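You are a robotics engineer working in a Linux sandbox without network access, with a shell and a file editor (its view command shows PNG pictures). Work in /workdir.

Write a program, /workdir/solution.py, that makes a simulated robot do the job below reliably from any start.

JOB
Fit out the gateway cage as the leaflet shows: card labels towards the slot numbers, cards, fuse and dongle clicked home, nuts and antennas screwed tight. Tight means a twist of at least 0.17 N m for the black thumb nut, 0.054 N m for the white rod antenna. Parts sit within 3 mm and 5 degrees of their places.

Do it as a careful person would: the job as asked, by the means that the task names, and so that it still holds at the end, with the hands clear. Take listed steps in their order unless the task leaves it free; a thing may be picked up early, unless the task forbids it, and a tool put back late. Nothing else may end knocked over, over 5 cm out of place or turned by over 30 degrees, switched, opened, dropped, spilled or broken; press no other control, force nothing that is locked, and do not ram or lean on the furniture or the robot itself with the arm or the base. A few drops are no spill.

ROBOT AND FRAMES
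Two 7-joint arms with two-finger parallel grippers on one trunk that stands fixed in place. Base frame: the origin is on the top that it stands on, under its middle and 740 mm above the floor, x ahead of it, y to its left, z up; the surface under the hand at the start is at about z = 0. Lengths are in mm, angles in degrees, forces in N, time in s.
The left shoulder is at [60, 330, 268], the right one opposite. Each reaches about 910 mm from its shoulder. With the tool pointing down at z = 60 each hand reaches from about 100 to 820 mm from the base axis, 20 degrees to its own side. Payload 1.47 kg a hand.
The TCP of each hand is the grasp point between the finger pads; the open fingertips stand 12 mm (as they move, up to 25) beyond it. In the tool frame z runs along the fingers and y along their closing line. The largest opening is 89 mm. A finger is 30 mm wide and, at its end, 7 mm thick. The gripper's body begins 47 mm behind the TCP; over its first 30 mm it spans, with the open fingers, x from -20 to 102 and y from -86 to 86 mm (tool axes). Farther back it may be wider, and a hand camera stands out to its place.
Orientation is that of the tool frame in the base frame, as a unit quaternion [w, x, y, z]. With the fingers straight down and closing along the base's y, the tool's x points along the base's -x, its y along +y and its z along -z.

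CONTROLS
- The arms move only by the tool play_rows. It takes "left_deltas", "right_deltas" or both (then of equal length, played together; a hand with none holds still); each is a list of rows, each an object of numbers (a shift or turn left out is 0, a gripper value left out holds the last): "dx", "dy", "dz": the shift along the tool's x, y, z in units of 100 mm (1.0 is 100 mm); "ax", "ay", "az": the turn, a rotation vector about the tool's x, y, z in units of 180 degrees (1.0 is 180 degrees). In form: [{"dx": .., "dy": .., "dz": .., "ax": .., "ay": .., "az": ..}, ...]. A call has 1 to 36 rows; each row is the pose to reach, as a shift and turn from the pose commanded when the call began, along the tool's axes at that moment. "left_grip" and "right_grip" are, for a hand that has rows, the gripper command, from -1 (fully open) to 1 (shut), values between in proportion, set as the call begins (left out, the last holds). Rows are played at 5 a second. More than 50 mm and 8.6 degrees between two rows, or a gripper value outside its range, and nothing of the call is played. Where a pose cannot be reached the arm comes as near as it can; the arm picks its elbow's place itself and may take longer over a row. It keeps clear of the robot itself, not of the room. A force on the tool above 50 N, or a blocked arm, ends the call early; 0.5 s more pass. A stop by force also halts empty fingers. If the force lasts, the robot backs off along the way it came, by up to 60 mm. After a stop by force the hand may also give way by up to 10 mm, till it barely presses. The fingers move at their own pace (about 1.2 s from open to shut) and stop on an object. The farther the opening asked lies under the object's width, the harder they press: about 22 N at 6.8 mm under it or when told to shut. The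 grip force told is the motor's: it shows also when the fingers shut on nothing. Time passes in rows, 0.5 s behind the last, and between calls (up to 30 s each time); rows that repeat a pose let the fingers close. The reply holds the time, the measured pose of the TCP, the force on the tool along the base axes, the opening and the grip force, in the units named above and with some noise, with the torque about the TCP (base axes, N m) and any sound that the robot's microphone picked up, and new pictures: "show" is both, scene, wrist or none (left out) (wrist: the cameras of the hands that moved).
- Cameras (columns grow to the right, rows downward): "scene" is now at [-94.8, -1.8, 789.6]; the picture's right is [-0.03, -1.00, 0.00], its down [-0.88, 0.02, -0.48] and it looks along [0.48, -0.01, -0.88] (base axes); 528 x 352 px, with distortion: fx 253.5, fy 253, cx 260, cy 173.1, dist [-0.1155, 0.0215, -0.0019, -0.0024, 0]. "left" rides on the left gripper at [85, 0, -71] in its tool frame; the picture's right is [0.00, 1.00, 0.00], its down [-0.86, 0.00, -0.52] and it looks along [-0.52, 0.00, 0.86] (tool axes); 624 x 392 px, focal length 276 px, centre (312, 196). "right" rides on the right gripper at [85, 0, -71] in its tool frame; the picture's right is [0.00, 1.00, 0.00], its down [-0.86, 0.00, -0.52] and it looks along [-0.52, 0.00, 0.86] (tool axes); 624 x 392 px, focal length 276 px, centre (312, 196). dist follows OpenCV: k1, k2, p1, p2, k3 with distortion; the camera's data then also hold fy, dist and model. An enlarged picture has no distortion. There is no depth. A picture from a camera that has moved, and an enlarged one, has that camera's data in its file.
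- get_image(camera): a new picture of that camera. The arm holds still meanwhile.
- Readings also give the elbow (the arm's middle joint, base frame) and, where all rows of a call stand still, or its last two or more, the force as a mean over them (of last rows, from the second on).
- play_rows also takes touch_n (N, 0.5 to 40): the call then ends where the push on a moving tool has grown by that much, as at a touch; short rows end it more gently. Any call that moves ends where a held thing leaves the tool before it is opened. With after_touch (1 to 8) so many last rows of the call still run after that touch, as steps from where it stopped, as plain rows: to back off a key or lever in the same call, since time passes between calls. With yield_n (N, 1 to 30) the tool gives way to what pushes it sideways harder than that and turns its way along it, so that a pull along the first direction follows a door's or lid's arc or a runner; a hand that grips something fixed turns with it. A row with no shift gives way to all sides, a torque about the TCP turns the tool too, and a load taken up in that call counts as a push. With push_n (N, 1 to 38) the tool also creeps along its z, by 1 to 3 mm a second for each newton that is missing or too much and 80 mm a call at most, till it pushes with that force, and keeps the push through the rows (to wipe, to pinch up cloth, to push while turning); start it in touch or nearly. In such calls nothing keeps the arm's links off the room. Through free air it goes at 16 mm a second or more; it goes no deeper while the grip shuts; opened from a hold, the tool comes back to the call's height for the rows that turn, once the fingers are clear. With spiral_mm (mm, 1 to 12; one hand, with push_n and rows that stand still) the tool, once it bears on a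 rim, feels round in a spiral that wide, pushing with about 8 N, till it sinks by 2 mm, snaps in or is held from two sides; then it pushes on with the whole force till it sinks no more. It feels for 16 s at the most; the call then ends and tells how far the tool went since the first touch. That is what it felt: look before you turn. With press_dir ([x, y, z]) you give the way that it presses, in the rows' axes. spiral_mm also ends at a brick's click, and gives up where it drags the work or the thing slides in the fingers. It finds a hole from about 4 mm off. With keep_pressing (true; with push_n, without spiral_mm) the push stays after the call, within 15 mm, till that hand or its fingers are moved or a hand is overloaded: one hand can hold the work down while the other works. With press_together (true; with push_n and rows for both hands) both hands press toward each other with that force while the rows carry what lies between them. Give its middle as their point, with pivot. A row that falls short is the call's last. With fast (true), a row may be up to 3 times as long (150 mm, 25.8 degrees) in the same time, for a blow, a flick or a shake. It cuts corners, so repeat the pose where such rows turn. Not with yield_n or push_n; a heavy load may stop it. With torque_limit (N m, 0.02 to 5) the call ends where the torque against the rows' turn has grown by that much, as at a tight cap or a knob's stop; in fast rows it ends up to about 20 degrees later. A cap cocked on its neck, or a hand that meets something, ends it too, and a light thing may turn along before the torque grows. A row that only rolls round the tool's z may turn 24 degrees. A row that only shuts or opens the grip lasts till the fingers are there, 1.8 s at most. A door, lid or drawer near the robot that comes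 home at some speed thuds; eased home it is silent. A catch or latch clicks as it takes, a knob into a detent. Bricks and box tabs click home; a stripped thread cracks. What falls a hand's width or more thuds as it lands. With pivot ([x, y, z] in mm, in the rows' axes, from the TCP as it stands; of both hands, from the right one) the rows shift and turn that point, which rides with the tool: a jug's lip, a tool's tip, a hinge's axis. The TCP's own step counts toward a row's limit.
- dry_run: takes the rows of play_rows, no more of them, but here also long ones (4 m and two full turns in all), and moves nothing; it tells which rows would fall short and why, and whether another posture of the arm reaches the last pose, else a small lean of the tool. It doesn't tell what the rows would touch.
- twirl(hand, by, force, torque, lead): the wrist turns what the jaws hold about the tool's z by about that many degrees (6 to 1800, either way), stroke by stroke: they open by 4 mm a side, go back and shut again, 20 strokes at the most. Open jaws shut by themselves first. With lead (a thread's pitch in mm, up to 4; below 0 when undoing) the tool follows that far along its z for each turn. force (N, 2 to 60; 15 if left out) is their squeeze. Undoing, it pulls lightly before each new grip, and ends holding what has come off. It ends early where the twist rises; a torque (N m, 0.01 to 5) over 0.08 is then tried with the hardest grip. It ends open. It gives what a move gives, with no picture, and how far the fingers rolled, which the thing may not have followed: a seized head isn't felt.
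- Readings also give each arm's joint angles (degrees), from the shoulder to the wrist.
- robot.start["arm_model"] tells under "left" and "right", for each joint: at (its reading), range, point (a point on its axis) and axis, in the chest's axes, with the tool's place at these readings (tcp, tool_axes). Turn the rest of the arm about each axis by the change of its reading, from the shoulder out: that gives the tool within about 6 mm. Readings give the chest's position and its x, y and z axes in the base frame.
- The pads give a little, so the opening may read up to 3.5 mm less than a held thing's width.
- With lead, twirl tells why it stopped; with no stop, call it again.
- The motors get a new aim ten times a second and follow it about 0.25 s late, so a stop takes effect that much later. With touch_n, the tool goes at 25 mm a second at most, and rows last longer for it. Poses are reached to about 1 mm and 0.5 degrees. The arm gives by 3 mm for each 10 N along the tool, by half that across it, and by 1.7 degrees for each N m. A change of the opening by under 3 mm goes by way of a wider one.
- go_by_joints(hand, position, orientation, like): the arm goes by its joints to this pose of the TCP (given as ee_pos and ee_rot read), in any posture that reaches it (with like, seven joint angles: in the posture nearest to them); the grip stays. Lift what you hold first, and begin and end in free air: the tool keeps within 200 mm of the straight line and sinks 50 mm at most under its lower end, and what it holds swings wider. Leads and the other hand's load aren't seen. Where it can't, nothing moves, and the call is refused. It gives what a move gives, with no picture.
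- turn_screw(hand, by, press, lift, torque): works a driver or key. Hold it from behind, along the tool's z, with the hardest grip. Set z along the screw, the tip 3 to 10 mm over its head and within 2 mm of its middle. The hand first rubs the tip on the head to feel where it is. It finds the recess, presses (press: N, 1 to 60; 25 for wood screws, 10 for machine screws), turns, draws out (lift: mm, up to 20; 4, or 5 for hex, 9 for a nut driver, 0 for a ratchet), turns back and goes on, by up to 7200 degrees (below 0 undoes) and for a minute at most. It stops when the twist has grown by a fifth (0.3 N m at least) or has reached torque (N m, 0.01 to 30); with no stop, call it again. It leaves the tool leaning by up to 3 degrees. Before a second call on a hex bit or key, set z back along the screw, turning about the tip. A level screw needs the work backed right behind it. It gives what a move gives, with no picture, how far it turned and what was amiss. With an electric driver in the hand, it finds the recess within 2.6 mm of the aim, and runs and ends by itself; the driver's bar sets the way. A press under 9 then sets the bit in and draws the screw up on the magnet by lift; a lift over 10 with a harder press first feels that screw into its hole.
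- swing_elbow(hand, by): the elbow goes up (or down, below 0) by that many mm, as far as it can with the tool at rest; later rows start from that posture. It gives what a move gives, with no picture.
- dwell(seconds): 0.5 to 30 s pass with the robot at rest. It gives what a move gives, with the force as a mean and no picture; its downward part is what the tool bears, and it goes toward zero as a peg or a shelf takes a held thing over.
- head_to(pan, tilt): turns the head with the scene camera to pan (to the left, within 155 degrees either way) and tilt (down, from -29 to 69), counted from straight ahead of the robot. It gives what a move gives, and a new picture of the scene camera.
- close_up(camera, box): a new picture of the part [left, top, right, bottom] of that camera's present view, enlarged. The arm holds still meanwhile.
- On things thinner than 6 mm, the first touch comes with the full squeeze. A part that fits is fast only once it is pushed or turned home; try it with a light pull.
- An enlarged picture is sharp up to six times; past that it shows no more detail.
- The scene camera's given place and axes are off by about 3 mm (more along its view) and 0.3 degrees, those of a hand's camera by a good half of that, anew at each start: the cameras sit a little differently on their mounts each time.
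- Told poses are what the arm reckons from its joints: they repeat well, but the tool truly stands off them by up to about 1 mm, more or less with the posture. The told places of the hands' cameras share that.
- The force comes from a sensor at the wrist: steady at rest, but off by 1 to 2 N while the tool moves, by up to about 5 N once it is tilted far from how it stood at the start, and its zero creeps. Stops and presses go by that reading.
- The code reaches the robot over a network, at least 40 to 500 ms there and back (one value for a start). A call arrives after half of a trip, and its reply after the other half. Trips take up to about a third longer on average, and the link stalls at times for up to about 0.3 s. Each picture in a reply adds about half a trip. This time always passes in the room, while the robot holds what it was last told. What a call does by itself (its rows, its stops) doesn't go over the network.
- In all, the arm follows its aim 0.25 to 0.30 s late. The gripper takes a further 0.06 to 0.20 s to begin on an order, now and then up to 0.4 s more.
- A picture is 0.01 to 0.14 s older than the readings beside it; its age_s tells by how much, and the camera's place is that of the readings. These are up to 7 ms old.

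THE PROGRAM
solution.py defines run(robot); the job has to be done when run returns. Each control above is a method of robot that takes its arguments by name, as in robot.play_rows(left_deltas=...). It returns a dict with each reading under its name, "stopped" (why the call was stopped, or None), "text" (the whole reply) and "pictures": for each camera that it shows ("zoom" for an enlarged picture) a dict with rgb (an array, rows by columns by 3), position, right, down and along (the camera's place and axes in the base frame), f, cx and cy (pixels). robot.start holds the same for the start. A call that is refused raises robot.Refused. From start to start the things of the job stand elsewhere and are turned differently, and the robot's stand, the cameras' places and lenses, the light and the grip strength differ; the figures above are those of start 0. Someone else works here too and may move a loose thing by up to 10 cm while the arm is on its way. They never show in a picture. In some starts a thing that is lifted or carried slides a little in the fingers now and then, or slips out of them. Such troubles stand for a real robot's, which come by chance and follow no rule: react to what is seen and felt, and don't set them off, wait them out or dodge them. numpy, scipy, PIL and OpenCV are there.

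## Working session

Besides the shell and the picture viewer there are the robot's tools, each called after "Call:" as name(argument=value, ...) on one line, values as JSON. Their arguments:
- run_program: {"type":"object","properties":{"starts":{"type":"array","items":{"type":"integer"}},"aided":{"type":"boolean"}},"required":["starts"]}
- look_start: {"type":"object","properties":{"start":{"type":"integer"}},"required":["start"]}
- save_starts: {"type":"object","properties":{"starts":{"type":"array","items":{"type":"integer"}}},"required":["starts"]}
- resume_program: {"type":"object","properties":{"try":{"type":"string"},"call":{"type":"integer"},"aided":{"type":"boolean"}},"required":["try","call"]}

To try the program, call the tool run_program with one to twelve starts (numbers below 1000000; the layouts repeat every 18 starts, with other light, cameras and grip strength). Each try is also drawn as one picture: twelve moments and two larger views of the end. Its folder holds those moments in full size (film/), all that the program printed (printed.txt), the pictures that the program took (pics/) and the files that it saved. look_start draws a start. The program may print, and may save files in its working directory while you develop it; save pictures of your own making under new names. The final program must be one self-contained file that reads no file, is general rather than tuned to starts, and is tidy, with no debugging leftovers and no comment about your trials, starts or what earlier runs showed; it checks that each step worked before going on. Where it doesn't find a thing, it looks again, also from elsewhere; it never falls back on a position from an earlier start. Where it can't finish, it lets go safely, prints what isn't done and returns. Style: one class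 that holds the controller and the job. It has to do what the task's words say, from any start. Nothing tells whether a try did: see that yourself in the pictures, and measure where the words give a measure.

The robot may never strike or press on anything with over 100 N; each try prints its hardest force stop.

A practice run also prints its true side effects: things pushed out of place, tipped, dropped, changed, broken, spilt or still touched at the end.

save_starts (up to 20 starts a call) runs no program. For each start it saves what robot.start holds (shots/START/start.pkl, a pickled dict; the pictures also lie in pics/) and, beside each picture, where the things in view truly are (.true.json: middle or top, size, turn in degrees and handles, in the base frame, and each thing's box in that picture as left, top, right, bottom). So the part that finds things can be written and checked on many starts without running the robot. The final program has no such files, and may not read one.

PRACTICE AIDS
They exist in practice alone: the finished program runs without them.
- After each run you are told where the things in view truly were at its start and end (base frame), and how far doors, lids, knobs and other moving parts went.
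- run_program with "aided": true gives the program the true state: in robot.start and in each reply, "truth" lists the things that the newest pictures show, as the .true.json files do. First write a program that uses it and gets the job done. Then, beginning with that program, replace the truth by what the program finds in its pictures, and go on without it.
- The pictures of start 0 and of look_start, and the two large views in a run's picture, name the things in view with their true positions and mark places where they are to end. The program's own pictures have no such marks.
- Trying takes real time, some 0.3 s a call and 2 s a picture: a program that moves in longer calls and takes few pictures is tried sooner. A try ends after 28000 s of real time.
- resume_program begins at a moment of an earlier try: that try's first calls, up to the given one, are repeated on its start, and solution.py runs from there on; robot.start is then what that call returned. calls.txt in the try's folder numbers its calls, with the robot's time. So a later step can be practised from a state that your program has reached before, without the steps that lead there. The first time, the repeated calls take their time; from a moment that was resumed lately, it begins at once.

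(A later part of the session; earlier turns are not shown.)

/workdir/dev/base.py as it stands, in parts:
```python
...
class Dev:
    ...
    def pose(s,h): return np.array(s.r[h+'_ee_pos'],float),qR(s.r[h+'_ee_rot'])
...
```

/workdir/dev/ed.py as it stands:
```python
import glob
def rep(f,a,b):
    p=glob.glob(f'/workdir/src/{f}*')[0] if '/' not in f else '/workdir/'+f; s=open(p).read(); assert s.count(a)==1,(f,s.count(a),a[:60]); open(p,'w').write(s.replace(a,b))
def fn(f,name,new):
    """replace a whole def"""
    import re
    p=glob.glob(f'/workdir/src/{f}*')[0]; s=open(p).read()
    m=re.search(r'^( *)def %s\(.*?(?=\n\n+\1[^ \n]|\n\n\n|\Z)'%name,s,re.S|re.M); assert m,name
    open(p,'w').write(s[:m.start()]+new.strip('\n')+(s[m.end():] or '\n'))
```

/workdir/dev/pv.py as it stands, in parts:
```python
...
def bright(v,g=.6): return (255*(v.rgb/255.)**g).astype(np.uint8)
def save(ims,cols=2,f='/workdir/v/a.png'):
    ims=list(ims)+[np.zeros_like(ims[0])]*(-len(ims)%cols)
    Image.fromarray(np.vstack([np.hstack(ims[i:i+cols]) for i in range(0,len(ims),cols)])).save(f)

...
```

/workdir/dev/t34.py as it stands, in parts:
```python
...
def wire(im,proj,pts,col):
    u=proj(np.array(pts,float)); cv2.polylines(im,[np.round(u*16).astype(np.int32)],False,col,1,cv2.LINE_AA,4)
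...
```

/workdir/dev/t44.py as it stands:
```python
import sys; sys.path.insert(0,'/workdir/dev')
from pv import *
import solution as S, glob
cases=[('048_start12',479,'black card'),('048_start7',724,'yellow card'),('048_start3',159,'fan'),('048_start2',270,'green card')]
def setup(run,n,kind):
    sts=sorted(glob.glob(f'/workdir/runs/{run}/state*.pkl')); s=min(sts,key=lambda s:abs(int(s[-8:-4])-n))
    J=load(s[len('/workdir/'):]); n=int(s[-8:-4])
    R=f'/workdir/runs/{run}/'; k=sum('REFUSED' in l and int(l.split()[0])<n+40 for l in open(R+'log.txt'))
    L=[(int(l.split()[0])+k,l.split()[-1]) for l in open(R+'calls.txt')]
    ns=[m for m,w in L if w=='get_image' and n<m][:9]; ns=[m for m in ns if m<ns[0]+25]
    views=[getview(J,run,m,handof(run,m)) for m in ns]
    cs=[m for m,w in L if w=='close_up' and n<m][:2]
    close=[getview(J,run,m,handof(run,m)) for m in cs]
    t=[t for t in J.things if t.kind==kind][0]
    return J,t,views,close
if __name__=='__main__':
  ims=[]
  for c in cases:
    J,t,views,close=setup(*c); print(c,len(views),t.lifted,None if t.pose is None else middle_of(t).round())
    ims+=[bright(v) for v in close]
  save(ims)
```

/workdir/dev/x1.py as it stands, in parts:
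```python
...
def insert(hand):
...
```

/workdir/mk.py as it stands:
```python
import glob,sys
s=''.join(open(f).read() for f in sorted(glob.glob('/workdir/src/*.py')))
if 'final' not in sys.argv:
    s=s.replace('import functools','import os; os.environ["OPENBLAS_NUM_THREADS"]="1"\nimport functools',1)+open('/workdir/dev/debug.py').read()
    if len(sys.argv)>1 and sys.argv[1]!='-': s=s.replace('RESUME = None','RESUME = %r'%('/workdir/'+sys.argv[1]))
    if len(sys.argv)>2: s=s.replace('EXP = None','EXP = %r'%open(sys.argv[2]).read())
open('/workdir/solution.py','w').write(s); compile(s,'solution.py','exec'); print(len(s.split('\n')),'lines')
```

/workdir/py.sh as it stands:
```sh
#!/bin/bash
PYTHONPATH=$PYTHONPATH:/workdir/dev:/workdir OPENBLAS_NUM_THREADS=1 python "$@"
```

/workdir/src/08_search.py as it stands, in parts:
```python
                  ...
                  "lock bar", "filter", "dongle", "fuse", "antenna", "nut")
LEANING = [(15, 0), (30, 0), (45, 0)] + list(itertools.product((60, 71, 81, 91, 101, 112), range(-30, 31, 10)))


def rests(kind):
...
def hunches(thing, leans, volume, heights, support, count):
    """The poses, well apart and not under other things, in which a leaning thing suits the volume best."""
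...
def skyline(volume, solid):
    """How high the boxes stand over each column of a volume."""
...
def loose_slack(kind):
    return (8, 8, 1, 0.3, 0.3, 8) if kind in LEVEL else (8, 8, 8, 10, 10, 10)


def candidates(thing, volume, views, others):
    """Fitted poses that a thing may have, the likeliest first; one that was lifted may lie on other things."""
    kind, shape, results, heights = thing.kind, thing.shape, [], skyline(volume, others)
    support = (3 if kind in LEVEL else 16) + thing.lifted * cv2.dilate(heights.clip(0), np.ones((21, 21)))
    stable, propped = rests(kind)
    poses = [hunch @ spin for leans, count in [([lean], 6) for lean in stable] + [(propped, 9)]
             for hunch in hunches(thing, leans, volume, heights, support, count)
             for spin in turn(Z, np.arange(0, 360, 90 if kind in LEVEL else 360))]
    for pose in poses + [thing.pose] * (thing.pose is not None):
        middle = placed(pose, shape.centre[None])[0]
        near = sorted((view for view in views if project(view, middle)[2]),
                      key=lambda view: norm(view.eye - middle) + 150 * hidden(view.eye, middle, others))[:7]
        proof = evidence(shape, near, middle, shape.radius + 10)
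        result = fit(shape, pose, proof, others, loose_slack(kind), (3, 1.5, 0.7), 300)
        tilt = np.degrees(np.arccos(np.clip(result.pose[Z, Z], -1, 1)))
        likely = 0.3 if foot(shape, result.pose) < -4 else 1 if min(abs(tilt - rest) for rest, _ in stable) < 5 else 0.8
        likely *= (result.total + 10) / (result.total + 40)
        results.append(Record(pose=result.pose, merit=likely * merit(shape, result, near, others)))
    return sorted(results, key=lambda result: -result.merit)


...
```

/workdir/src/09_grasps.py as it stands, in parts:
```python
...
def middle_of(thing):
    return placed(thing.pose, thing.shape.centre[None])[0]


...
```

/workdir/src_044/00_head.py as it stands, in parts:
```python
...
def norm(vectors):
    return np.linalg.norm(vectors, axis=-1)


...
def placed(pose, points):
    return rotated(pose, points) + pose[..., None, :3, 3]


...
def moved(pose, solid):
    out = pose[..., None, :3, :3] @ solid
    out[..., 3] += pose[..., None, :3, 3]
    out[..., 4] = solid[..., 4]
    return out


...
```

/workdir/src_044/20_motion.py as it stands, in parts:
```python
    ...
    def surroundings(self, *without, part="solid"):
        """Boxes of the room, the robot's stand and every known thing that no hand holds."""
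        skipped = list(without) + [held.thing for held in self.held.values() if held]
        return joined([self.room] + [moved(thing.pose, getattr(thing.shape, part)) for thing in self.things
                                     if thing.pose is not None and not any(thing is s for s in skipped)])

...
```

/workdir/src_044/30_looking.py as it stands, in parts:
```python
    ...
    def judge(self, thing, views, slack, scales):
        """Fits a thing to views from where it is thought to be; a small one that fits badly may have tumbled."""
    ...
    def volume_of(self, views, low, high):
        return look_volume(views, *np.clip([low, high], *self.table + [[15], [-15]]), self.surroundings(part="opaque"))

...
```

View /workdir/v/a.png

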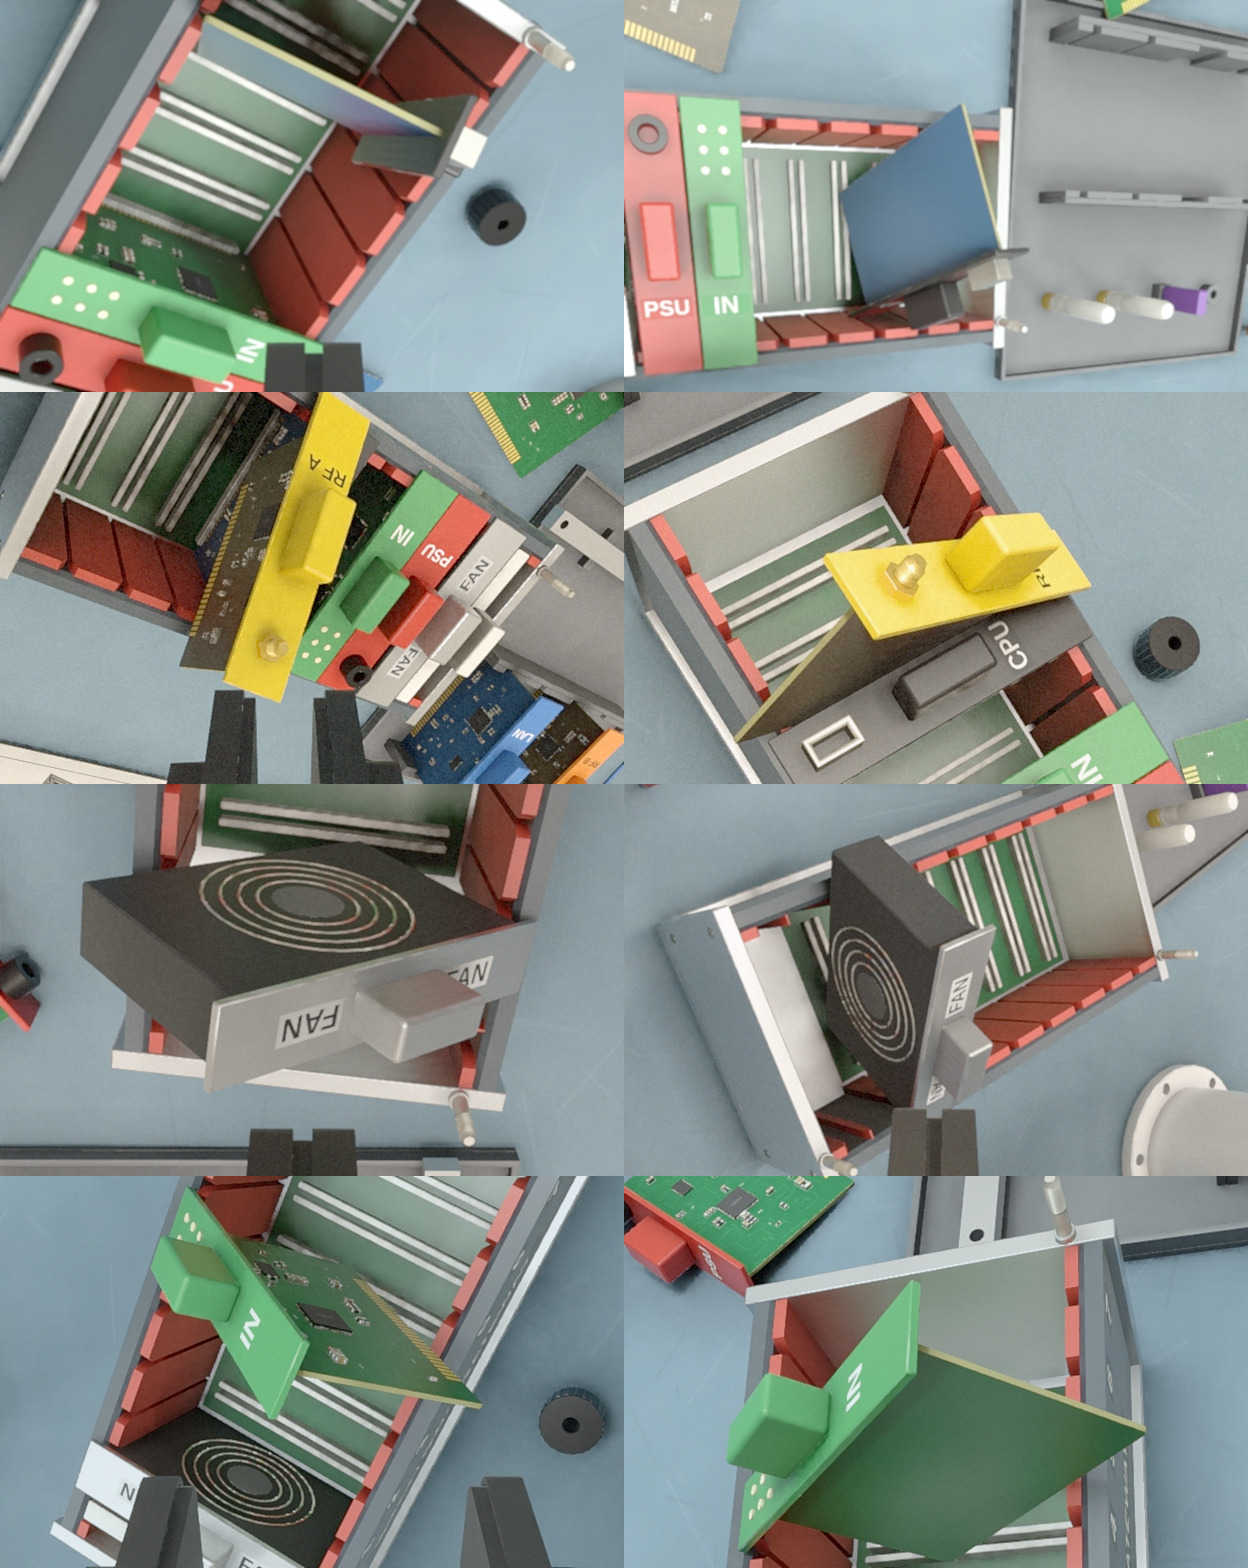

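```bash
cd /workdir && rm -rf src_048 && cp -r src src_048 && cat > /tmp/e.py <<'E'
import sys; sys.path.insert(0,'/workdir/dev')
from ed import *
rep('08','''range(-30, 31, 10)))
''','''range(-30, 31, 10)))
COCKED = [(tilt / np.cos(np.radians(roll)), roll) for tilt in range(-36, 37, 12) for roll in range(11, 80, 11)]
''')
rep('08','''    poses = [hunch @ spin for leans, count in [([lean], 6) for lean in stable] + [(propped, 9)]
''','''    cocked = COCKED if thing.lifted and propped is LEANING else []
    poses = [hunch @ spin for leans, count in [([lean], 6) for lean in stable] + [(propped, 9), (cocked, 15)]
''')
E
./py.sh /tmp/e.py && python mk.py && cat > dev/t45.py <<'E'
from t44 import *
ims=[]
for c in cases:
    J,t,views,close=setup(*c); centre=middle_of(t)[:2]; t.pose=None
    t0=time.time(); vol=J.volume_of(views,centre-240,centre+240); C=candidates(t,vol,views,J.surroundings(t)); print(c,round(time.time()-t0))
    for r in C[:5]: print('  ',round(r.merit,2),placed(r.pose,t.shape.centre[None])[0].round(),r.pose[2,:3].round(2))
    t.pose=C[0].pose; t.facing=0; r=J.judge(t,close,loose_slack(t.kind),(5,2.5,1.2,.6,.3)); print('  close',round(r.merit,2),round(r.score,2),t.facing)
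    ims+=[wire(bright(v),v,moved(r.pose,t.shape.solid)) for v in close]
save(ims)
E
./py.sh dev/t45.py; grep -n "FAIR\|SURE" src/*.py | head -4
```

```text
2163 lines
('048_start12', 479, 'black card') 15
   0.16 [333. -52.  51.] [0.1 0.  1. ]
   0.16 [ 338. -155.   54.] [-0.1 -0.   1. ]
   0.14 [336. -53.  44.] [ 0.1 -0.1  1. ]
   0.13 [ 342. -159.   54.] [-0.   0.2  1. ]
   0.13 [340. -49.  53.] [-0.2 -0.   1. ]
  close 0.15 0.27 4.6245461159689185
('048_start7', 724, 'yellow card') 8
   0.16 [333.   5.  72.] [ 0.1 -0.1  1. ]
   0.15 [331.   0.  68.] [-0.2 -0.   1. ]
   0.13 [336.  -3.  76.] [-0.1 -0.   1. ]
   0.13 [301.   8.  74.] [-0.2  0.2  1. ]
   0.12 [331.  -3.  77.] [-0.1 -0.1  1. ]
  close 0.11 0.16 6.171438469141503
('048_start3', 159, 'fan') 17
   0.42 [ 407. -344.   31.] [-1.   0.  -0.3]
   0.34 [ 391. -342.   42.] [-1.   0.1 -0.1]
   0.25 [ 342. -322.  101.] [-1.  -0.  -0.1]
   0.25 [ 292. -241.   45.] [ 0.  -0.1  1. ]
   0.24 [ 339. -322.  102.] [-1.  -0.1 -0.1]
  close 0.0 0.0 0
('048_start2', 270, 'green card') 9
   0.2 [134.  64.   9.] [-1.   0.   0.2]
   0.2 [134.  64.   9.] [-1.   0.   0.2]
   0.18 [134.  64.   8.] [-1.   0.   0.2]
   0.18 [134.  64.   8.] [-1.   0.   0.2]
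   0.17 [ 278. -117.   22.] [-1.  -0.   0.2]
  close 0.32 0.44 0.0
src/10_class.py:8:SURE = 0.5                  # the merit of a fit that needs no closer look
src/10_class.py:9:FAIR, FAIR_IF_SMALL = 0.33, 0.44  # merits that count as found in a close look
src/30_looking.py:117:        if result.merit < (FAIR_IF_SMALL if thing.kind in SMALL else FAIR) or foot(thing.shape, result.pose) < -5:
src/30_looking.py:137:                if thing.kind in LEVEL or candidate.merit > SURE or self.inspect(thing) and apart_from(twins):
```

```bash
cd /workdir && cat > dev/t46.py <<'E'
from t44 import *
ims=[]
for c in cases:
    J,t,views,close=setup(*c); centre=middle_of(t)[:2]; m=middle_of(t); t.pose=None
    vol=J.volume_of(views,centre-240,centre+240); others=J.surroundings(t); heights=skyline(vol,others)
    support=16+cv2.dilate(heights.clip(0), np.ones((21, 21)))
    H=hunches(t,S.COCKED,vol,heights,support,15); print(c,len(H))
    for p in H: print('  ',placed(p,t.shape.centre[None])[0].round(),p[2,:3].round(2))
    vs=sorted(views,key=lambda v:norm(v.eye-m))[:2]
    for v in vs:
        im=bright(v)
        for p in H[:3]: wire(im,v,moved(p,t.shape.solid))
        ims.append(im)
save(ims)
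E
./py.sh dev/t46.py
```

```text
('048_start12', 479, 'black card') 15
   [ 532. -144.  107.] [ 0.2  1.  -0.1]
   [523. -68.  63.] [-0.2  1.  -0.1]
   [527. -68.  63.] [-0.2  1.  -0.1]
   [525. -18.  95.] [-0.2  1.  -0.1]
   [ 344. -166.   58.] [0.2 0.4 0.9]
   [ 525. -162.  103.] [-0.2  1.  -0.1]
   [ 341. -168.   64.] [0.2 0.5 0.8]
   [525.  -2. 103.] [-0.2  1.  -0.1]
   [527.  -5.  61.] [0.2 1.  0.1]
   [527. -84.  67.] [-0.2  1.  -0.1]
   [ 340. -167.   62.] [0.2 0.4 0.9]
   [ 532. -162.   95.] [-0.2  1.  -0.1]
   [ 529. -206.   95.] [-0.2  1.  -0.1]
   [525. -58.  99.] [-0.2  1.  -0.1]
   [523. -88.  67.] [-0.2  1.  -0.1]
('048_start7', 724, 'yellow card') 15
   [319.   2.  61.] [0.2 1.  0.1]
   [317.  10.  62.] [0.  1.  0.2]
   [324.  10.  62.] [0.2 0.2 1. ]
   [309.  21.  61.] [-0.2  1.   0.1]
   [313.  11.  62.] [0.  1.  0.2]
   [287.  37.  64.] [-0.2  1.  -0.1]
   [292. -32.  56.] [ 0.2  1.  -0.1]
   [288.  35.  68.] [-0.2  1.  -0.1]
   [284. -38.  57.] [ 0.1  1.  -0.2]
   [287.  41.  69.] [-0.1  1.  -0.2]
   [284. -30.  57.] [0.2 1.  0.1]
   [334. -20.  61.] [ 0.1  1.  -0.2]
   [291. -37.  56.] [ 0.2  1.  -0.1]
   [288. -29.  80.] [-0.2  1.  -0.1]
   [349.  24. 103.] [-0.4  0.7  0.6]
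('048_start3', 159, 'fan') 15
   [ 289. -252.   80.] [0.2 0.7 0.7]
   [ 302. -253.   88.] [0.2 0.7 0.7]
   [ 301. -245.  100.] [0.4 0.7 0.6]
   [ 284. -228.   84.] [0.2 0.7 0.7]
   [ 295. -256.   80.] [0.  0.7 0.7]
   [ 336. -123.   92.] [-0.4  0.7  0.6]
   [ 335. -124.   88.] [-0.4  0.7  0.6]
   [ 343. -132.  104.] [-0.4  0.7  0.6]
   [ 297. -288.   54.] [0.  0.2 1. ]
   [ 329. -249.  100.] [0.4 0.7 0.6]
   [ 292. -289.   58.] [0.  0.2 1. ]
   [ 326. -115.   76.] [-0.4  0.7  0.6]
   [ 287. -288.   58.] [0.  0.2 1. ]
   [ 104. -282.   88.] [-0.2  0.7  0.7]
   [ 319. -124.   92.] [-0.4  0.7  0.6]
('048_start2', 270, 'green card') 15
   [ 223. -168.   96.] [ 0.2  1.  -0.1]
   [ 228. -117.   58.] [0.  1.  0.2]
   [ 222. -104.   58.] [0.  1.  0.2]
   [158.  23.  53.] [0.2 1.  0.1]
   [ 223. -172.   64.] [ 0.2  1.  -0.1]
   [ 226. -172.   64.] [ 0.2  1.  -0.1]
   [219. -99.  64.] [-0.2  1.  -0.1]
   [ 225. -118.   58.] [0.  1.  0.2]
   [ 255. -117.   62.] [0.  1.  0.2]
   [161.  22.  57.] [-0.2  1.   0.1]
   [162.  18.  56.] [ 0.2  1.  -0.1]
   [132.  31.  97.] [-0.1  1.  -0.2]
   [156.  21.  61.] [0.2 1.  0.1]
   [145.  15.  57.] [0.2 1.  0.1]
   [ 219. -168.   80.] [ 0.2  1.  -0.1]
```

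```bash
cd /workdir && cp src_048/*.py src/ && python mk.py final && cat src/10_class.py src/40_handling.py | head -c 29000
```

```text
2061 lines


# ---------------------------------------------------------------- the job

PLATES = CAGE_TOP + 2.4
STANDOFF = 35.0             # from where the fingers go straight in to a grasp
HANDOVER, REGRASP = 35, 200  # what a handover, and putting down to grasp anew, cost beside a posture's strain
SURE = 0.5                  # the merit of a fit that needs no closer look
FAIR, FAIR_IF_SMALL = 0.33, 0.44  # merits that count as found in a close look
HEAVIEST = 2.0              # N; a card that pulls harder on the hand is caught on something
PROD = ((0, 0), (5, 0), (15, 7), (7, 7))  # the round that a pushing fingertip makes: how far ahead and up
ATTEMPTS = 11


class CageFitter:
    def __init__(self, robot):
        self.robot, self.state, self.random = robot, dict(robot.start), np.random.default_rng(0)
        self.arms, self.held, self.things = {}, dict.fromkeys(HANDS), []
        for hand in HANDS:
            arm = robot.start["arm_model"][hand]
            sign = np.sign(arm["axis"][0][Z])
            self.arms[hand] = Record(shoulder=np.add(arm["point"][0], robot.start["chest position"]),
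                                     limits=np.array(arm["range"]), signs=np.array([sign, 1] * 3 + [sign]),
                                     trail=[], camera_error=np.eye(4), gains=None)
        self.columns = joined(moved(shift(*arm.shoulder), COLUMN) for arm in self.arms.values())
        self.room, self.table, self.cage_moved = None, None, False
        self.cage = self.add("cage")
        self.trays = [self.add("tray") for _ in range(2)]
        self.steps = self.leaflet_steps()

    def add(self, kind, seat=None, name=None):
        """Adds a thing to look for; seat is its place in the cage's frame."""
        self.things.append(Record(kind=kind, name=name or kind, shape=SHAPES[kind], seat=seat, pose=None,
                                  entry=ENTRY.get(kind, CAGE_DEPTH), facing=0.0, tries=0, failed=[],
                                  lifted=False, clicked=False, fitted=False))
        return self.things[-1]

    def leaflet_steps(self):
        cards = ((2, "green"), (1, "red"), (4, "black"), (3, "yellow"), (7, "orange"), (6, "blue"), (5, "green"))
        slots = dict(enumerate(SLOTS, 1))
        return [self.add("fan", shift(-77, 0, CAGE_TOP)), self.add("filter", shift(-97, 0, CAGE_TOP)),
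                *[self.add(f"{colour} card", shift(slots[n], 0, CAGE_TOP), f"{colour} card of slot {n}") for n, colour in cards],
                self.add("lock bar", shift(0, STUDS[0][Y], PLATES + 0.3)),
                *[self.add("nut", shift(*stud, PLATES + 8.7), f"nut {n}") for n, stud in enumerate(STUDS, 1)],
                self.add("fuse", shift(slots[1], SOCKET_Y, PLATES)), self.add("dongle", shift(slots[4], SOCKET_Y, PLATES)),
                *[self.add("antenna", shift(slots[n], SOCKET_Y, CAGE_TOP + 5.5), f"antenna of slot {n}") for n in (3, 7)]]

    def say(self, text):
        print(f"{self.state['time']:6.0f} s  {text}")

    # ------------------------------------------------------------ choosing grasps

    def seat_of(self, thing):
        return self.cage.pose @ thing.seat

    def fitting_cost(self, hand, thing, grasps, widths):
        """How awkward it is to set a thing into its seat with each grasp; infinite where it can't be done."""
        tools = self.seat_of(thing) @ like_turns(thing.kind, 45)[:, None] @ grasps
        others = self.surroundings(thing)
        room = np.array([gap(hands_at(turned, widths, 7), others, 4) for turned in tools])
        cost = np.where(room > 0.8, 3 * (4 - room), np.inf)
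        free = tools[room > 0.8]
        cost[room > 0.8] += self.postures(hand, np.array([free, shift(z=110) @ free]))[1].max(0).min(-1)
        return cost.min(0)

    def final_costs(self, hand, thing):
        """The same for all the grasps that a thing has; on its thread it has to be held along its axis."""
        grasps = grasps_of(thing.kind)
        cost, distinct = grasps.final.copy(), grasps.poses[:len(grasps.final)]
        if self.on_thread(thing):
            cost[slant(distinct) + norm(distinct[:, :2, 3]) > 1] = np.inf
        index = np.flatnonzero(np.isfinite(cost))
        cost[index] += self.fitting_cost(hand, thing, grasps.poses[index], grasps.width[index])
        return np.resize(cost, len(grasps.poses))

    def crampedness(self, tools, widths, others):
        """How cramped a hand is at each grasp and on the way down to it, and how much wider its fingers can open."""
        spares = np.array([14, 6])
        room = np.array([gap(hands_at(tools, widths, spare, 25), others, 5) for spare in spares])
        cost = np.where(room > 0.7, (5 - room) ** 2 + 14 - spares[:, None], np.inf)
        cost += 0.15 * (32 - gap(hands_at(tools, widths, 10), self.columns, 32)) ** 2
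        for height in (20, 50, 80):
            cost += (2 - gap(hands_at(shift(z=height) @ tools @ shift(z=-STANDOFF), widths, 10), self.room, 2)) ** 2
        return cost.min(0), spares[cost.argmin(0)]

    def pick_options(self, thing):
        """Ways to grasp a thing with either hand, best first by the cost of all that has to follow.

        The more tries have failed, the more is left to chance.
        """
        grasps, others, found = grasps_of(thing.kind), self.surroundings(thing), []
        finals = {hand: self.final_costs(hand, thing) for hand in HANDS}
        tools, chance = thing.pose @ grasps.poses, 10 * max(thing.tries - 2, 0)
        cost = grasps.cost + 0.008 * slant(tools) ** 2 + tools[:, :3, Z] @ self.random.normal(0, chance, 3)
        for failed, flip in itertools.product(thing.failed, turn(Z, [0, 180])):
            cost += 40 * np.exp(-np.add(*apart(failed @ flip, tools)) / 20)
        least = cost + np.minimum(np.minimum(*finals.values()), HANDOVER + 15)
        order = np.flatnonzero(slant(tools) < 62)
        order = order[np.argsort(least[order])]
        stroke = turn(Z, np.arange(0, 151 if self.on_thread(thing) else 1, 25))
        load = joined([hand_boxes(16), *moved(stroke[1:] @ shift(z=20), grown(hand_boxes(16)[-5:], [3, 3, 25]))])
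        for first in range(0, len(order), 600):
            index = order[first:first + 600]
            if found and found[0].cost < least[index[0]] + 20:
                break
            cramped, spare = self.crampedness(tools[index], grasps.width[index], others)
            index, spare, cramped = (values[np.isfinite(cramped)] for values in (index, spare, cramped))
            before = tools[index] @ shift(z=-STANDOFF)
            chains = np.stack([shift(z=np.maximum(CRUISE + 35 - before[:, Z, 3], 25)) @ before, tools[index],
                               shift(z=max(CRUISE - foot(thing.shape, thing.pose), 50)) @ tools[index]], 1)
            chains = np.hstack([chains, tools[index, None] @ stroke[2::2]])
            for hand in HANDS if len(index) else ():
                onward = finals[hand][index]
                if not self.in_line(thing):
                    passing = passing_costs(grasps, index[onward > HANDOVER], finals[OTHER[hand]])[index]
                    onward = np.minimum(onward, np.minimum(HANDOVER + passing, REGRASP + 0.8 * slant(grasps.poses[index])))
                penalty = cost[index] + cramped + onward + 3 * chance * (hand == HANDS[thing.tries % 2])
                for option in itertools.islice(self.options(hand, chains, penalty, load), 40):
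                    option.grasp = one_grasp(grasps, index[option.index], spare[option.index])
                    found.append(option)
            found.sort(key=lambda option: option.cost)
        return found

    def second_grasps(self, giver):
        """The best grasps, each from another direction, that a held thing leaves free for the other hand to fit it with."""
        held = self.held[giver]
        grasps = grasps_of(held.thing.kind)
        cost = grasps.cost + self.final_costs(OTHER[giver], held.thing)
        index = np.flatnonzero(np.isfinite(cost))
        cost[index] += sharing_costs(grasps, index, inv(held.mount), held.width)
        index = np.argsort(cost)[:np.isfinite(cost).sum()]
        firsts = np.unique(grasps.poses[index, :3, :3].round(1) + 0.0, axis=0, return_index=True)[1]
        return [Record(**vars(one_grasp(grasps, k, 10)), cost=cost[k]) for k in index[np.sort(firsts)][:8]]

    def meetings(self, giver):
        """Yields postures in which both hands can be at the held thing, low over a clear part of the table."""
        taker, held, grasps = OTHER[giver], self.held[giver], self.second_grasps(giver)
        fixed = joined([self.surroundings(), CLUTTER])
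        spots = np.array([shift(x, y, z) for x in (220, 290, 360, 430) for y in range(-200, 201, 100) for z in (190, 250)])
        over_cage = 120 - gap(moved(spots, boxes((-1, 1, -1, 1, -300, 0))), moved(self.cage.pose, CAGE.solid), 120)
        aims = np.array([turn(Z, heading + (-90 if giver == "left" else 90)) @ turn(Y, 90 + dip) @ turn(Z, roll)
                         for heading in (-35, 0, 35) for dip in (25, 45, 65) for roll in range(0, 360, 30)])
        tools = (spots[:, None] @ aims).reshape(-1, 4, 4)
        cost = self.postures(giver, tools)[1].min(-1) + np.repeat(0.2 * over_cage + 0.1 * spots[:, Z, 3], len(aims))
        cost[lowest_point(moved(tools, self.load_boxes(giver))) < CRUISE - 8] = np.inf
        index = np.argsort(cost)[:1000]
        takes = (tools[index] @ held.mount)[:, None] @ np.array([grasp.pose for grasp in grasps]).reshape(-1, 4, 4)
        cost = cost[index, None] + self.postures(taker, takes)[1].min(-1) + [grasp.cost for grasp in grasps]
        for flat in np.argsort(cost, axis=None)[:min(np.isfinite(cost).sum(), 300)]:
            i, k = np.unravel_index(flat, cost.shape)
            give, take = tools[index[i]], takes[i, k]
            giving = next(self.options(giver, np.array([[give, give @ shift(z=-60)]])), None)
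            if giving:
                around = joined([fixed, self.arm_boxes(giver, giving.joints[0])[0]])
                chain = np.array([[take @ shift(z=-50), take]])
                taking = next(self.options(taker, chain, 0, hand_boxes(grasps[k].opening), around), None)
                if taking:
                    yield giving, taking, grasps[k]

    def ready_to_fit(self, hand):
        held = self.held[hand]
        grasp = inv(held.mount) @ shift(z=-0.8)
        return slant(grasp) < 56 and self.fitting_cost(hand, held.thing, grasp[None], held.width)[0] < np.inf

    # ------------------------------------------------------------ picking up, handing over, putting down

    def grasp(self, thing, views):
        """Takes hold of a thing where the views show it; gives the hand, or None if there is no way to it."""
        for option in self.pick_options(thing)[:80:8]:
            hand, grasp = option.hand, option.grasp
            self.park(OTHER[hand])
            self.grip(hand, grasp.opening)
            if self.travel(hand, option.joints[0]):
                thing.failed.append(thing.pose @ grasp.pose)
                self.insist(self.glide(hand, thing.pose @ grasp.pose @ shift(z=-STANDOFF), pace=10, touch_n=8))
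                self.last_look(hand, thing, views)
                self.seize(hand, thing, grasp)
                thing.failed.pop()
                return hand
        return None

    def last_look(self, hand, thing, views):
        """Makes sure, from just before a grasp, that the thing is still where the views showed it."""
        view, before = self.view_thing(hand, thing, any_colour=True), thing.pose
        thing.pose = self.judge(thing, views + [view], (3, 3, 3, 3, 3, 3), (2, 1, 0.5)).pose
        result = self.judge(thing, [view], (0.5, 0.5, 0.5, 0.5, 0.5, 0.5), (1, 0.5, 0.3))
        if result.total > 30 and result.score < 0.3 or max(apart(before, result.pose)) > 15:
            raise RuntimeError(f"the {thing.name} has moved")
        thing.pose = result.pose

    def seize(self, hand, thing, grasp):
        goal = thing.pose @ grasp.pose
        self.insist(self.glide(hand, goal @ shift(z=8 - STANDOFF), touch_n=8))
        idle = self.force(hand)[Z]
        stopped = self.glide(hand, goal, pace=3, touch_n=5)["stopped"]
        if max(apart(self.tool(hand), goal)) > 3:
            self.draw_back(hand, STANDOFF)
            raise RuntimeError(f"the fingers didn't get round the {thing.name}")
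        if stopped:
            self.draw_back(hand, 1)
        elif apart(self.tool(hand), goal)[0] > 0.5:
            self.glide(hand, goal)
        self.grip(hand, 0)
        if not max(grasp.width - 4, EMPTY) < self.opening(hand) < max(grasp.width + 2.5, 7):
            self.grip(hand, grasp.opening)
            self.draw_back(hand, STANDOFF)
            raise RuntimeError(f"the fingers missed the {thing.name}")
        error = untwist(inv(self.tool(hand)) @ goal) * [1, 0, 1, 0, 1, 0]
        self.held[hand] = Record(thing=thing, mount=twist(error) @ inv(grasp.settled), width=grasp.width, idle=idle)

    def draw_back(self, hand, distance):
        self.glide(hand, self.tool(hand) @ shift(z=-distance), pace=10)

    def let_go(self, hand, back):
        """Opens the fingers a little and draws them back along themselves."""
        held, self.held[hand] = self.held[hand], None
        held.thing.pose = self.tool(hand) @ held.mount
        self.grip(hand, held.width + 8)
        self.draw_back(hand, back)

    def way_up(self, hand, height):
        """The tool's pose when lifted: straight up, or back along itself if that keeps clearer of the room."""
        tool, heights = self.tool(hand), np.append(np.arange(0, CRUISE, 15), height)
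        ways = shift(z=heights) @ tool, tool @ shift(z=heights / tool[Z, Z])
        return max(ways, key=lambda way: gap(moved(way, self.load_boxes(hand)), self.room[1:], 1).min())[-1]

    def tug(self, hand, heaviest=np.inf):
        """Lifts the held thing a little and tells whether it came; if it is caught, sets it back and lets go."""
        held, start = self.held[hand], self.tool(hand)
        stopped = self.glide(hand, self.way_up(hand, 10), pace=4, rest=3, touch_n=6)["stopped"]
        caught = stopped or held.idle - self.force(hand)[Z] > heaviest
        if caught:
            self.glide(hand, start, pace=3, touch_n=10)
            self.let_go(hand, STANDOFF)
        return not caught

    def lift(self, hand):
        """Lifts what a hand has grasped, unless it is caught: a standing card on its tray, another part on the cage."""
        thing = self.held[hand].thing
        thing.lifted = True
        standing = "card" in thing.kind and thing.pose[Z, Z] > 0.9
        if not self.tug(hand, HEAVIEST if standing else np.inf):
            if standing:
                self.pry_loose(hand, thing)
            else:
                self.cage_moved = True
            raise RuntimeError(f"the {thing.name} was caught and has to be grasped anew")
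        self.insist(self.glide(hand, self.way_up(hand, 30), pace=4, touch_n=20))
        self.rise(hand)
        self.check_hold(hand)

    def pry_loose(self, hand, thing):
        """Frees a card from a tray's rim by tilting it to its free side under a light pull, and lays it down."""
        tray = min(self.trays, key=lambda tray: np.inf if tray.pose is None else apart(tray.pose, thing.pose)[0])
        room = gap(moved(thing.pose @ shift(8 * np.array(SIDES), 0, 8), thing.shape.solid), self.surroundings(thing))
        edge = thing.pose @ shift(z=-CAGE_DEPTH)
        step, utmost = edge @ turn(Y, SIDES[room.argmax()] * np.array([2, 30])) @ inv(edge)
        across = shift(z=5) @ turn(Z, [90, -90]) @ turn(X, 180) @ shift(z=-fingertip(HANDLE_WIDTH))
        self.rise(hand)
        option = self.take_up(self.options(hand, np.array([shift(z=60), np.eye(4), utmost]) @ thing.pose @ across[:, None]))
        if not (option and tray.pose is not None and self.hold_tray_down(tray, option)):
            raise RuntimeError(f"there is no way to free the {thing.name}")
        pose = across[option.index]
        self.seize(hand, thing, Record(pose=pose, settled=pose, width=HANDLE_WIDTH, opening=self.opening(hand)))
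        for _ in range(18):
            reply = self.glide(hand, step @ self.tool(hand), pace=1, push_n=6, press_dir=self.tool(hand)[Z, :3].tolist())
            strain = norm(self.force(hand))
            loose = foot(thing.shape, self.tool(hand) @ self.held[hand].mount) - edge[Z, 3] > 8 + 2 * strain
            if loose or strain > 33 or reply["stopped"]:
                break
        if not loose:
            self.glide(hand, option.poses[1], pace=3, touch_n=35)
            self.let_go(hand, STANDOFF)
        self.draw_back(OTHER[hand], 150)
        self.free_hands()
        if not self.inspect(tray):
            self.search_table()

    def hold_tray_down(self, tray, work):
        """Presses the idle hand's fingertips on a tray, near the other one's work; tells whether it did."""
        hand = OTHER[work.hand]
        spots = tray.pose @ shift(*np.mgrid[-100:101:20, -105:106:15], 16).reshape(-1, 1, 4, 4)
        tools = np.vstack(spots @ pointings((8, 20)))
        busy = joined(part for joints in work.joints for part in self.arm_boxes(work.hand, joints))
        others = joined([self.surroundings(), busy])
        tools = tools[np.concatenate([gap(hands_at(some, 0, 0, 50), others, 5) for some in np.array_split(tools, 12)]) > 3]
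        cost = 0.5 * norm(tools[:, :2, 3] - work.poses[1, :2, 3]) + slant(tools)
        self.grip(hand, 0)
        option = self.take_up(self.options(hand, np.stack([tools @ shift(z=-150), tools], 1), cost,
                                           obstacles=joined([others, CLUTTER]), most=20000))
        if option:
            self.insist(self.glide(hand, option.poses[1], pace=10, touch_n=6))
            self.glide(hand, shift(z=-15) @ option.poses[1], pace=2, touch_n=4)
            self.press(hand, 29, keep_pressing=True)
        return bool(option)

    def check_hold(self, hand):
        """Sees how a thing now sits in the fingers, in which it may have slid downhill and swung."""
        held = self.held[hand]
        thing = held.thing
        thing.pose = self.tool(hand) @ held.mount
        held.view = self.view_thing(hand, thing, 8, any_colour=True)
        tool, others = self.tool(hand), self.surroundings(part="opaque")
        proof = evidence(thing.shape, [held.view])
        downhill = shift(z=fingertip(held.width) - 8) @ turn(Y, np.degrees(np.arctan2(-tool[Z, X], -tool[Z, Z])))

        def attempt(slide, across, scales):
            mount = downhill @ slide @ inv(downhill) @ held.mount
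            return fit(thing.shape, tool @ mount, proof, others, (across, 0.3, 2, 0.7, 5, 2), scales, 1500, inv(mount) @ downhill)

        best = attempt(np.eye(4), 0.05 if thing.kind in SMALL else 1, (1.5, 0.7, 0.3, 0.2))
        if best.score < 0.7:
            slides = [shift(z=z) @ turn(Y, angle) for z in (0, 5, 10) for angle in (0, -8, 8, -18, 18, -30, 30)]
            best = max([best] + [attempt(slide, 0.5, (4, 2, 1, 0.5, 0.2)) for slide in slides],
                       key=lambda result: result.score + 0.08 * (result is best))
        if best.score < 0.4:
            raise RuntimeError(f"the {thing.name} isn't in the fingers as it should be")
        thing.pose = self.right_way_round(thing, best.pose, proof, others)
        held.mount = inv(tool) @ thing.pose

    def hand_over(self, giver):
        """Passes a thing to the other hand, in a grasp to fit it with; gives that hand."""
        taker, thing = OTHER[giver], self.held[giver].thing
        for giving, taking, grasp in itertools.islice(self.meetings(giver), 0, 20, 5):
            if self.travel(giver, giving.joints[0]):
                self.grip(taker, grasp.opening)
                if self.travel(taker, taking.joints[0]):
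                    break
        else:
            raise RuntimeError(f"the {thing.name} has to be grasped anew")
        self.check_hold(giver)
        self.insist(self.glide(taker, thing.pose @ grasp.pose @ shift(z=-STANDOFF), touch_n=8))
        self.last_look(taker, thing, [self.held[giver].view])
        self.seize(taker, thing, grasp)
        self.let_go(giver, 60)
        self.park(giver)
        self.check_hold(taker)
        return taker

    def resting_lean(self, hand):
        """How to hold the tool to lay its thing down: as upright as the thing can rest, else in the nearest way."""
        held = self.held[hand]
        kind = held.thing.kind
        leans = np.vstack([turn(Y, side * tilt) @ like_turns(kind) @ inv(held.mount)
                           for tilt, _ in rests(kind)[0] if tilt or "card" not in kind for side in SIDES])
        lean = leans[np.argmin(np.maximum(slant(leans) - 52, 0) - 0.01 * (leans @ held.mount)[:, Z, Z] + 1e-5 * slant(leans))]
        lean = twist([0, 0, 0, *unit(np.cross(lean[:3, Z], [0, 0, -1])) * np.radians(max(slant(lean) - 42, 0))]) @ lean
        middle = placed(lean @ held.mount, held.thing.shape.centre[None])[0]
        return shift(*-middle[:2], -lowest_point(moved(lean, self.load_boxes(hand)))) @ lean

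    def put_down(self, hand):
        """Sets the held thing down on a clear part of the table; after failed tries, where both hands reach it."""
        thing, (low, high) = self.held[hand].thing, self.table
        spots = shift(*np.mgrid[low[X] + 140:high[X] - 200:25, low[Y] + 290:high[Y] - 290:25]).reshape(-1, 1, 4, 4)
        spots = np.vstack(spots @ turn(Z, np.arange(0, 360, 90)))
        tools = spots @ self.resting_lean(hand)
        room = gap(moved(tools, self.load_boxes(hand)), self.surroundings()[1:], 60)
        cost = np.where(room > 8, 2 * (60 - room), np.inf)
        cost += np.minimum(self.postures(OTHER[hand], spots @ shift(z=40) @ turn(X, 180))[1].min(-1), 60 * thing.tries)
        self.park(OTHER[hand])
        obstacles = joined([self.surroundings(), *self.arm_boxes(OTHER[hand])])
        if not self.take_up(self.options(hand, np.stack([shift(z=CRUISE) @ tools, tools], 1), cost, obstacles=obstacles)):
            raise RuntimeError(f"there is no place to put the {thing.name} down")
        self.set_down(hand)

    def set_down(self, hand):
        """Lowers the held thing till it touches, and lets go of it."""
        on_table = shift(z=-lowest_point(moved(self.tool(hand), self.load_boxes(hand)))) @ self.tool(hand)
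        if not self.glide(hand, shift(z=10) @ on_table, pace=6, touch_n=5)["stopped"]:
            self.glide(hand, shift(z=-15) @ on_table, pace=1.5, touch_n=3)
        self.let_go(hand, STANDOFF)
        self.rise(hand)

    def move_aside(self, thing):
        hand = self.grasp(thing, self.locate(thing))
        if hand:
            self.lift(hand)
            self.put_down(hand)
        return bool(hand)

    def pushes(self, thing):
        """Yields ways for shut fingers to push a thing, as tool poses over it, behind it and at the end, with costs.

        The more grasps a push sets free, the less it costs; one that rolls the thing costs more.
        """
        others, body, radius = self.surroundings(thing), moved(thing.pose, thing.shape.opaque), thing.shape.radius
        grasps, aims = grasps_of(thing.kind), pointings((5, 25, 40))
        some = self.random.permutation(np.flatnonzero(slant(thing.pose @ grasps.poses) < 62))[:500]
        aims = shift(z=max(foot(thing.shape, thing.pose), 0) + 3 - lowest_point(moved(aims, hand_boxes(0)))) @ aims
        tips = shift(*np.mgrid[-radius - 20:0:7, -radius / 2:radius / 2:3j]).reshape(-1, 4, 4)
        cost = (0.5 * slant(aims) - 25 * abs(aims[:, X, Y]) + 40 * abs(tips[:, Y, 3:]) / radius).ravel()
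        for heading in turn(Z, np.arange(0, 360, 20) + self.random.uniform(0, 20)):
            steps = shift(*np.outer(heading[:3, X], np.arange(0, 76, 15)))
            room = gap(moved(steps, body), others[1:], 0)
            steps = steps[np.minimum.accumulate(room) > room[0] - 1]
            holds = steps[-1] @ thing.pose @ grasps.poses[some]
            holds = holds[(gap(hands_at(holds, grasps.width[some], 10, 25), others, 2) > 1)
                          & (holds[:, :2, 3] > self.table[0] + 60 + radius).all(1)]
            freed = sum(np.isfinite(self.postures(hand, holds)[1]).any(1).sum() for hand in HANDS)
            if freed and len(steps) > 2:
                tools = np.vstack(shift(*middle_of(thing)[:2]) @ heading @ tips[:, None] @ aims)
                hands = hands_at(tools, 0, 0, STANDOFF)
                index = np.flatnonzero((gap(hands, body, 4) > 3) & (gap(moved(steps[1], hands), body, 0) < -1))
                for step in steps:
                    index = index[gap(moved(step, hands[index]), others, 3) > 2]
                rolling = (thing.kind in ROUND) * abs(heading[:3, Y] @ thing.pose[:3, Z])
                yield (np.stack([shift(z=CRUISE) @ tools @ shift(z=-STANDOFF), tools, steps[-1] @ tools], 1)[index],
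                       cost[index] + 60 * rolling - 30 * np.log(freed) - 5 * len(steps))

    def nudge(self, thing):
        """Pushes a thing clear of what is in the way, in short rising prods that don't jam it against the mat."""
        pushes = [np.concatenate(values) for values in zip(*self.pushes(thing))]
        for hand in HANDS[::1 if thing.pose[Y, 3] > 0 else -1] if pushes else ():
            self.park(OTHER[hand])
            self.grip(hand, 0)
            option = self.take_up(self.options(hand, *pushes))
            if option:
                _, behind, end = option.poses
                way = (end - behind)[:2, 3]
                self.insist(self.glide(hand, behind @ shift(z=-STANDOFF), pace=10, touch_n=8))
                for done, (ahead, up) in itertools.product(np.arange(0, norm(way) - 14, 7), PROD):
                    if self.glide(hand, shift(*(done + ahead) * unit(way), up) @ behind, pace=3, touch_n=5)["stopped"]:
                        break
                self.draw_back(hand, STANDOFF)
                self.rise(hand)
                return

    def neighbours(self, thing, lift):
        """The loose parts with how near they come to a thing that is lifted that much, the nearest first."""
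        body = moved(shift(z=lift) @ thing.pose, thing.shape.opaque)[None]
        return sorted(((gap(body, moved(other.pose, other.shape.opaque))[0], other) for other in self.steps
                       if other.pose is not None and other is not thing), key=lambda pair: pair[0])
```

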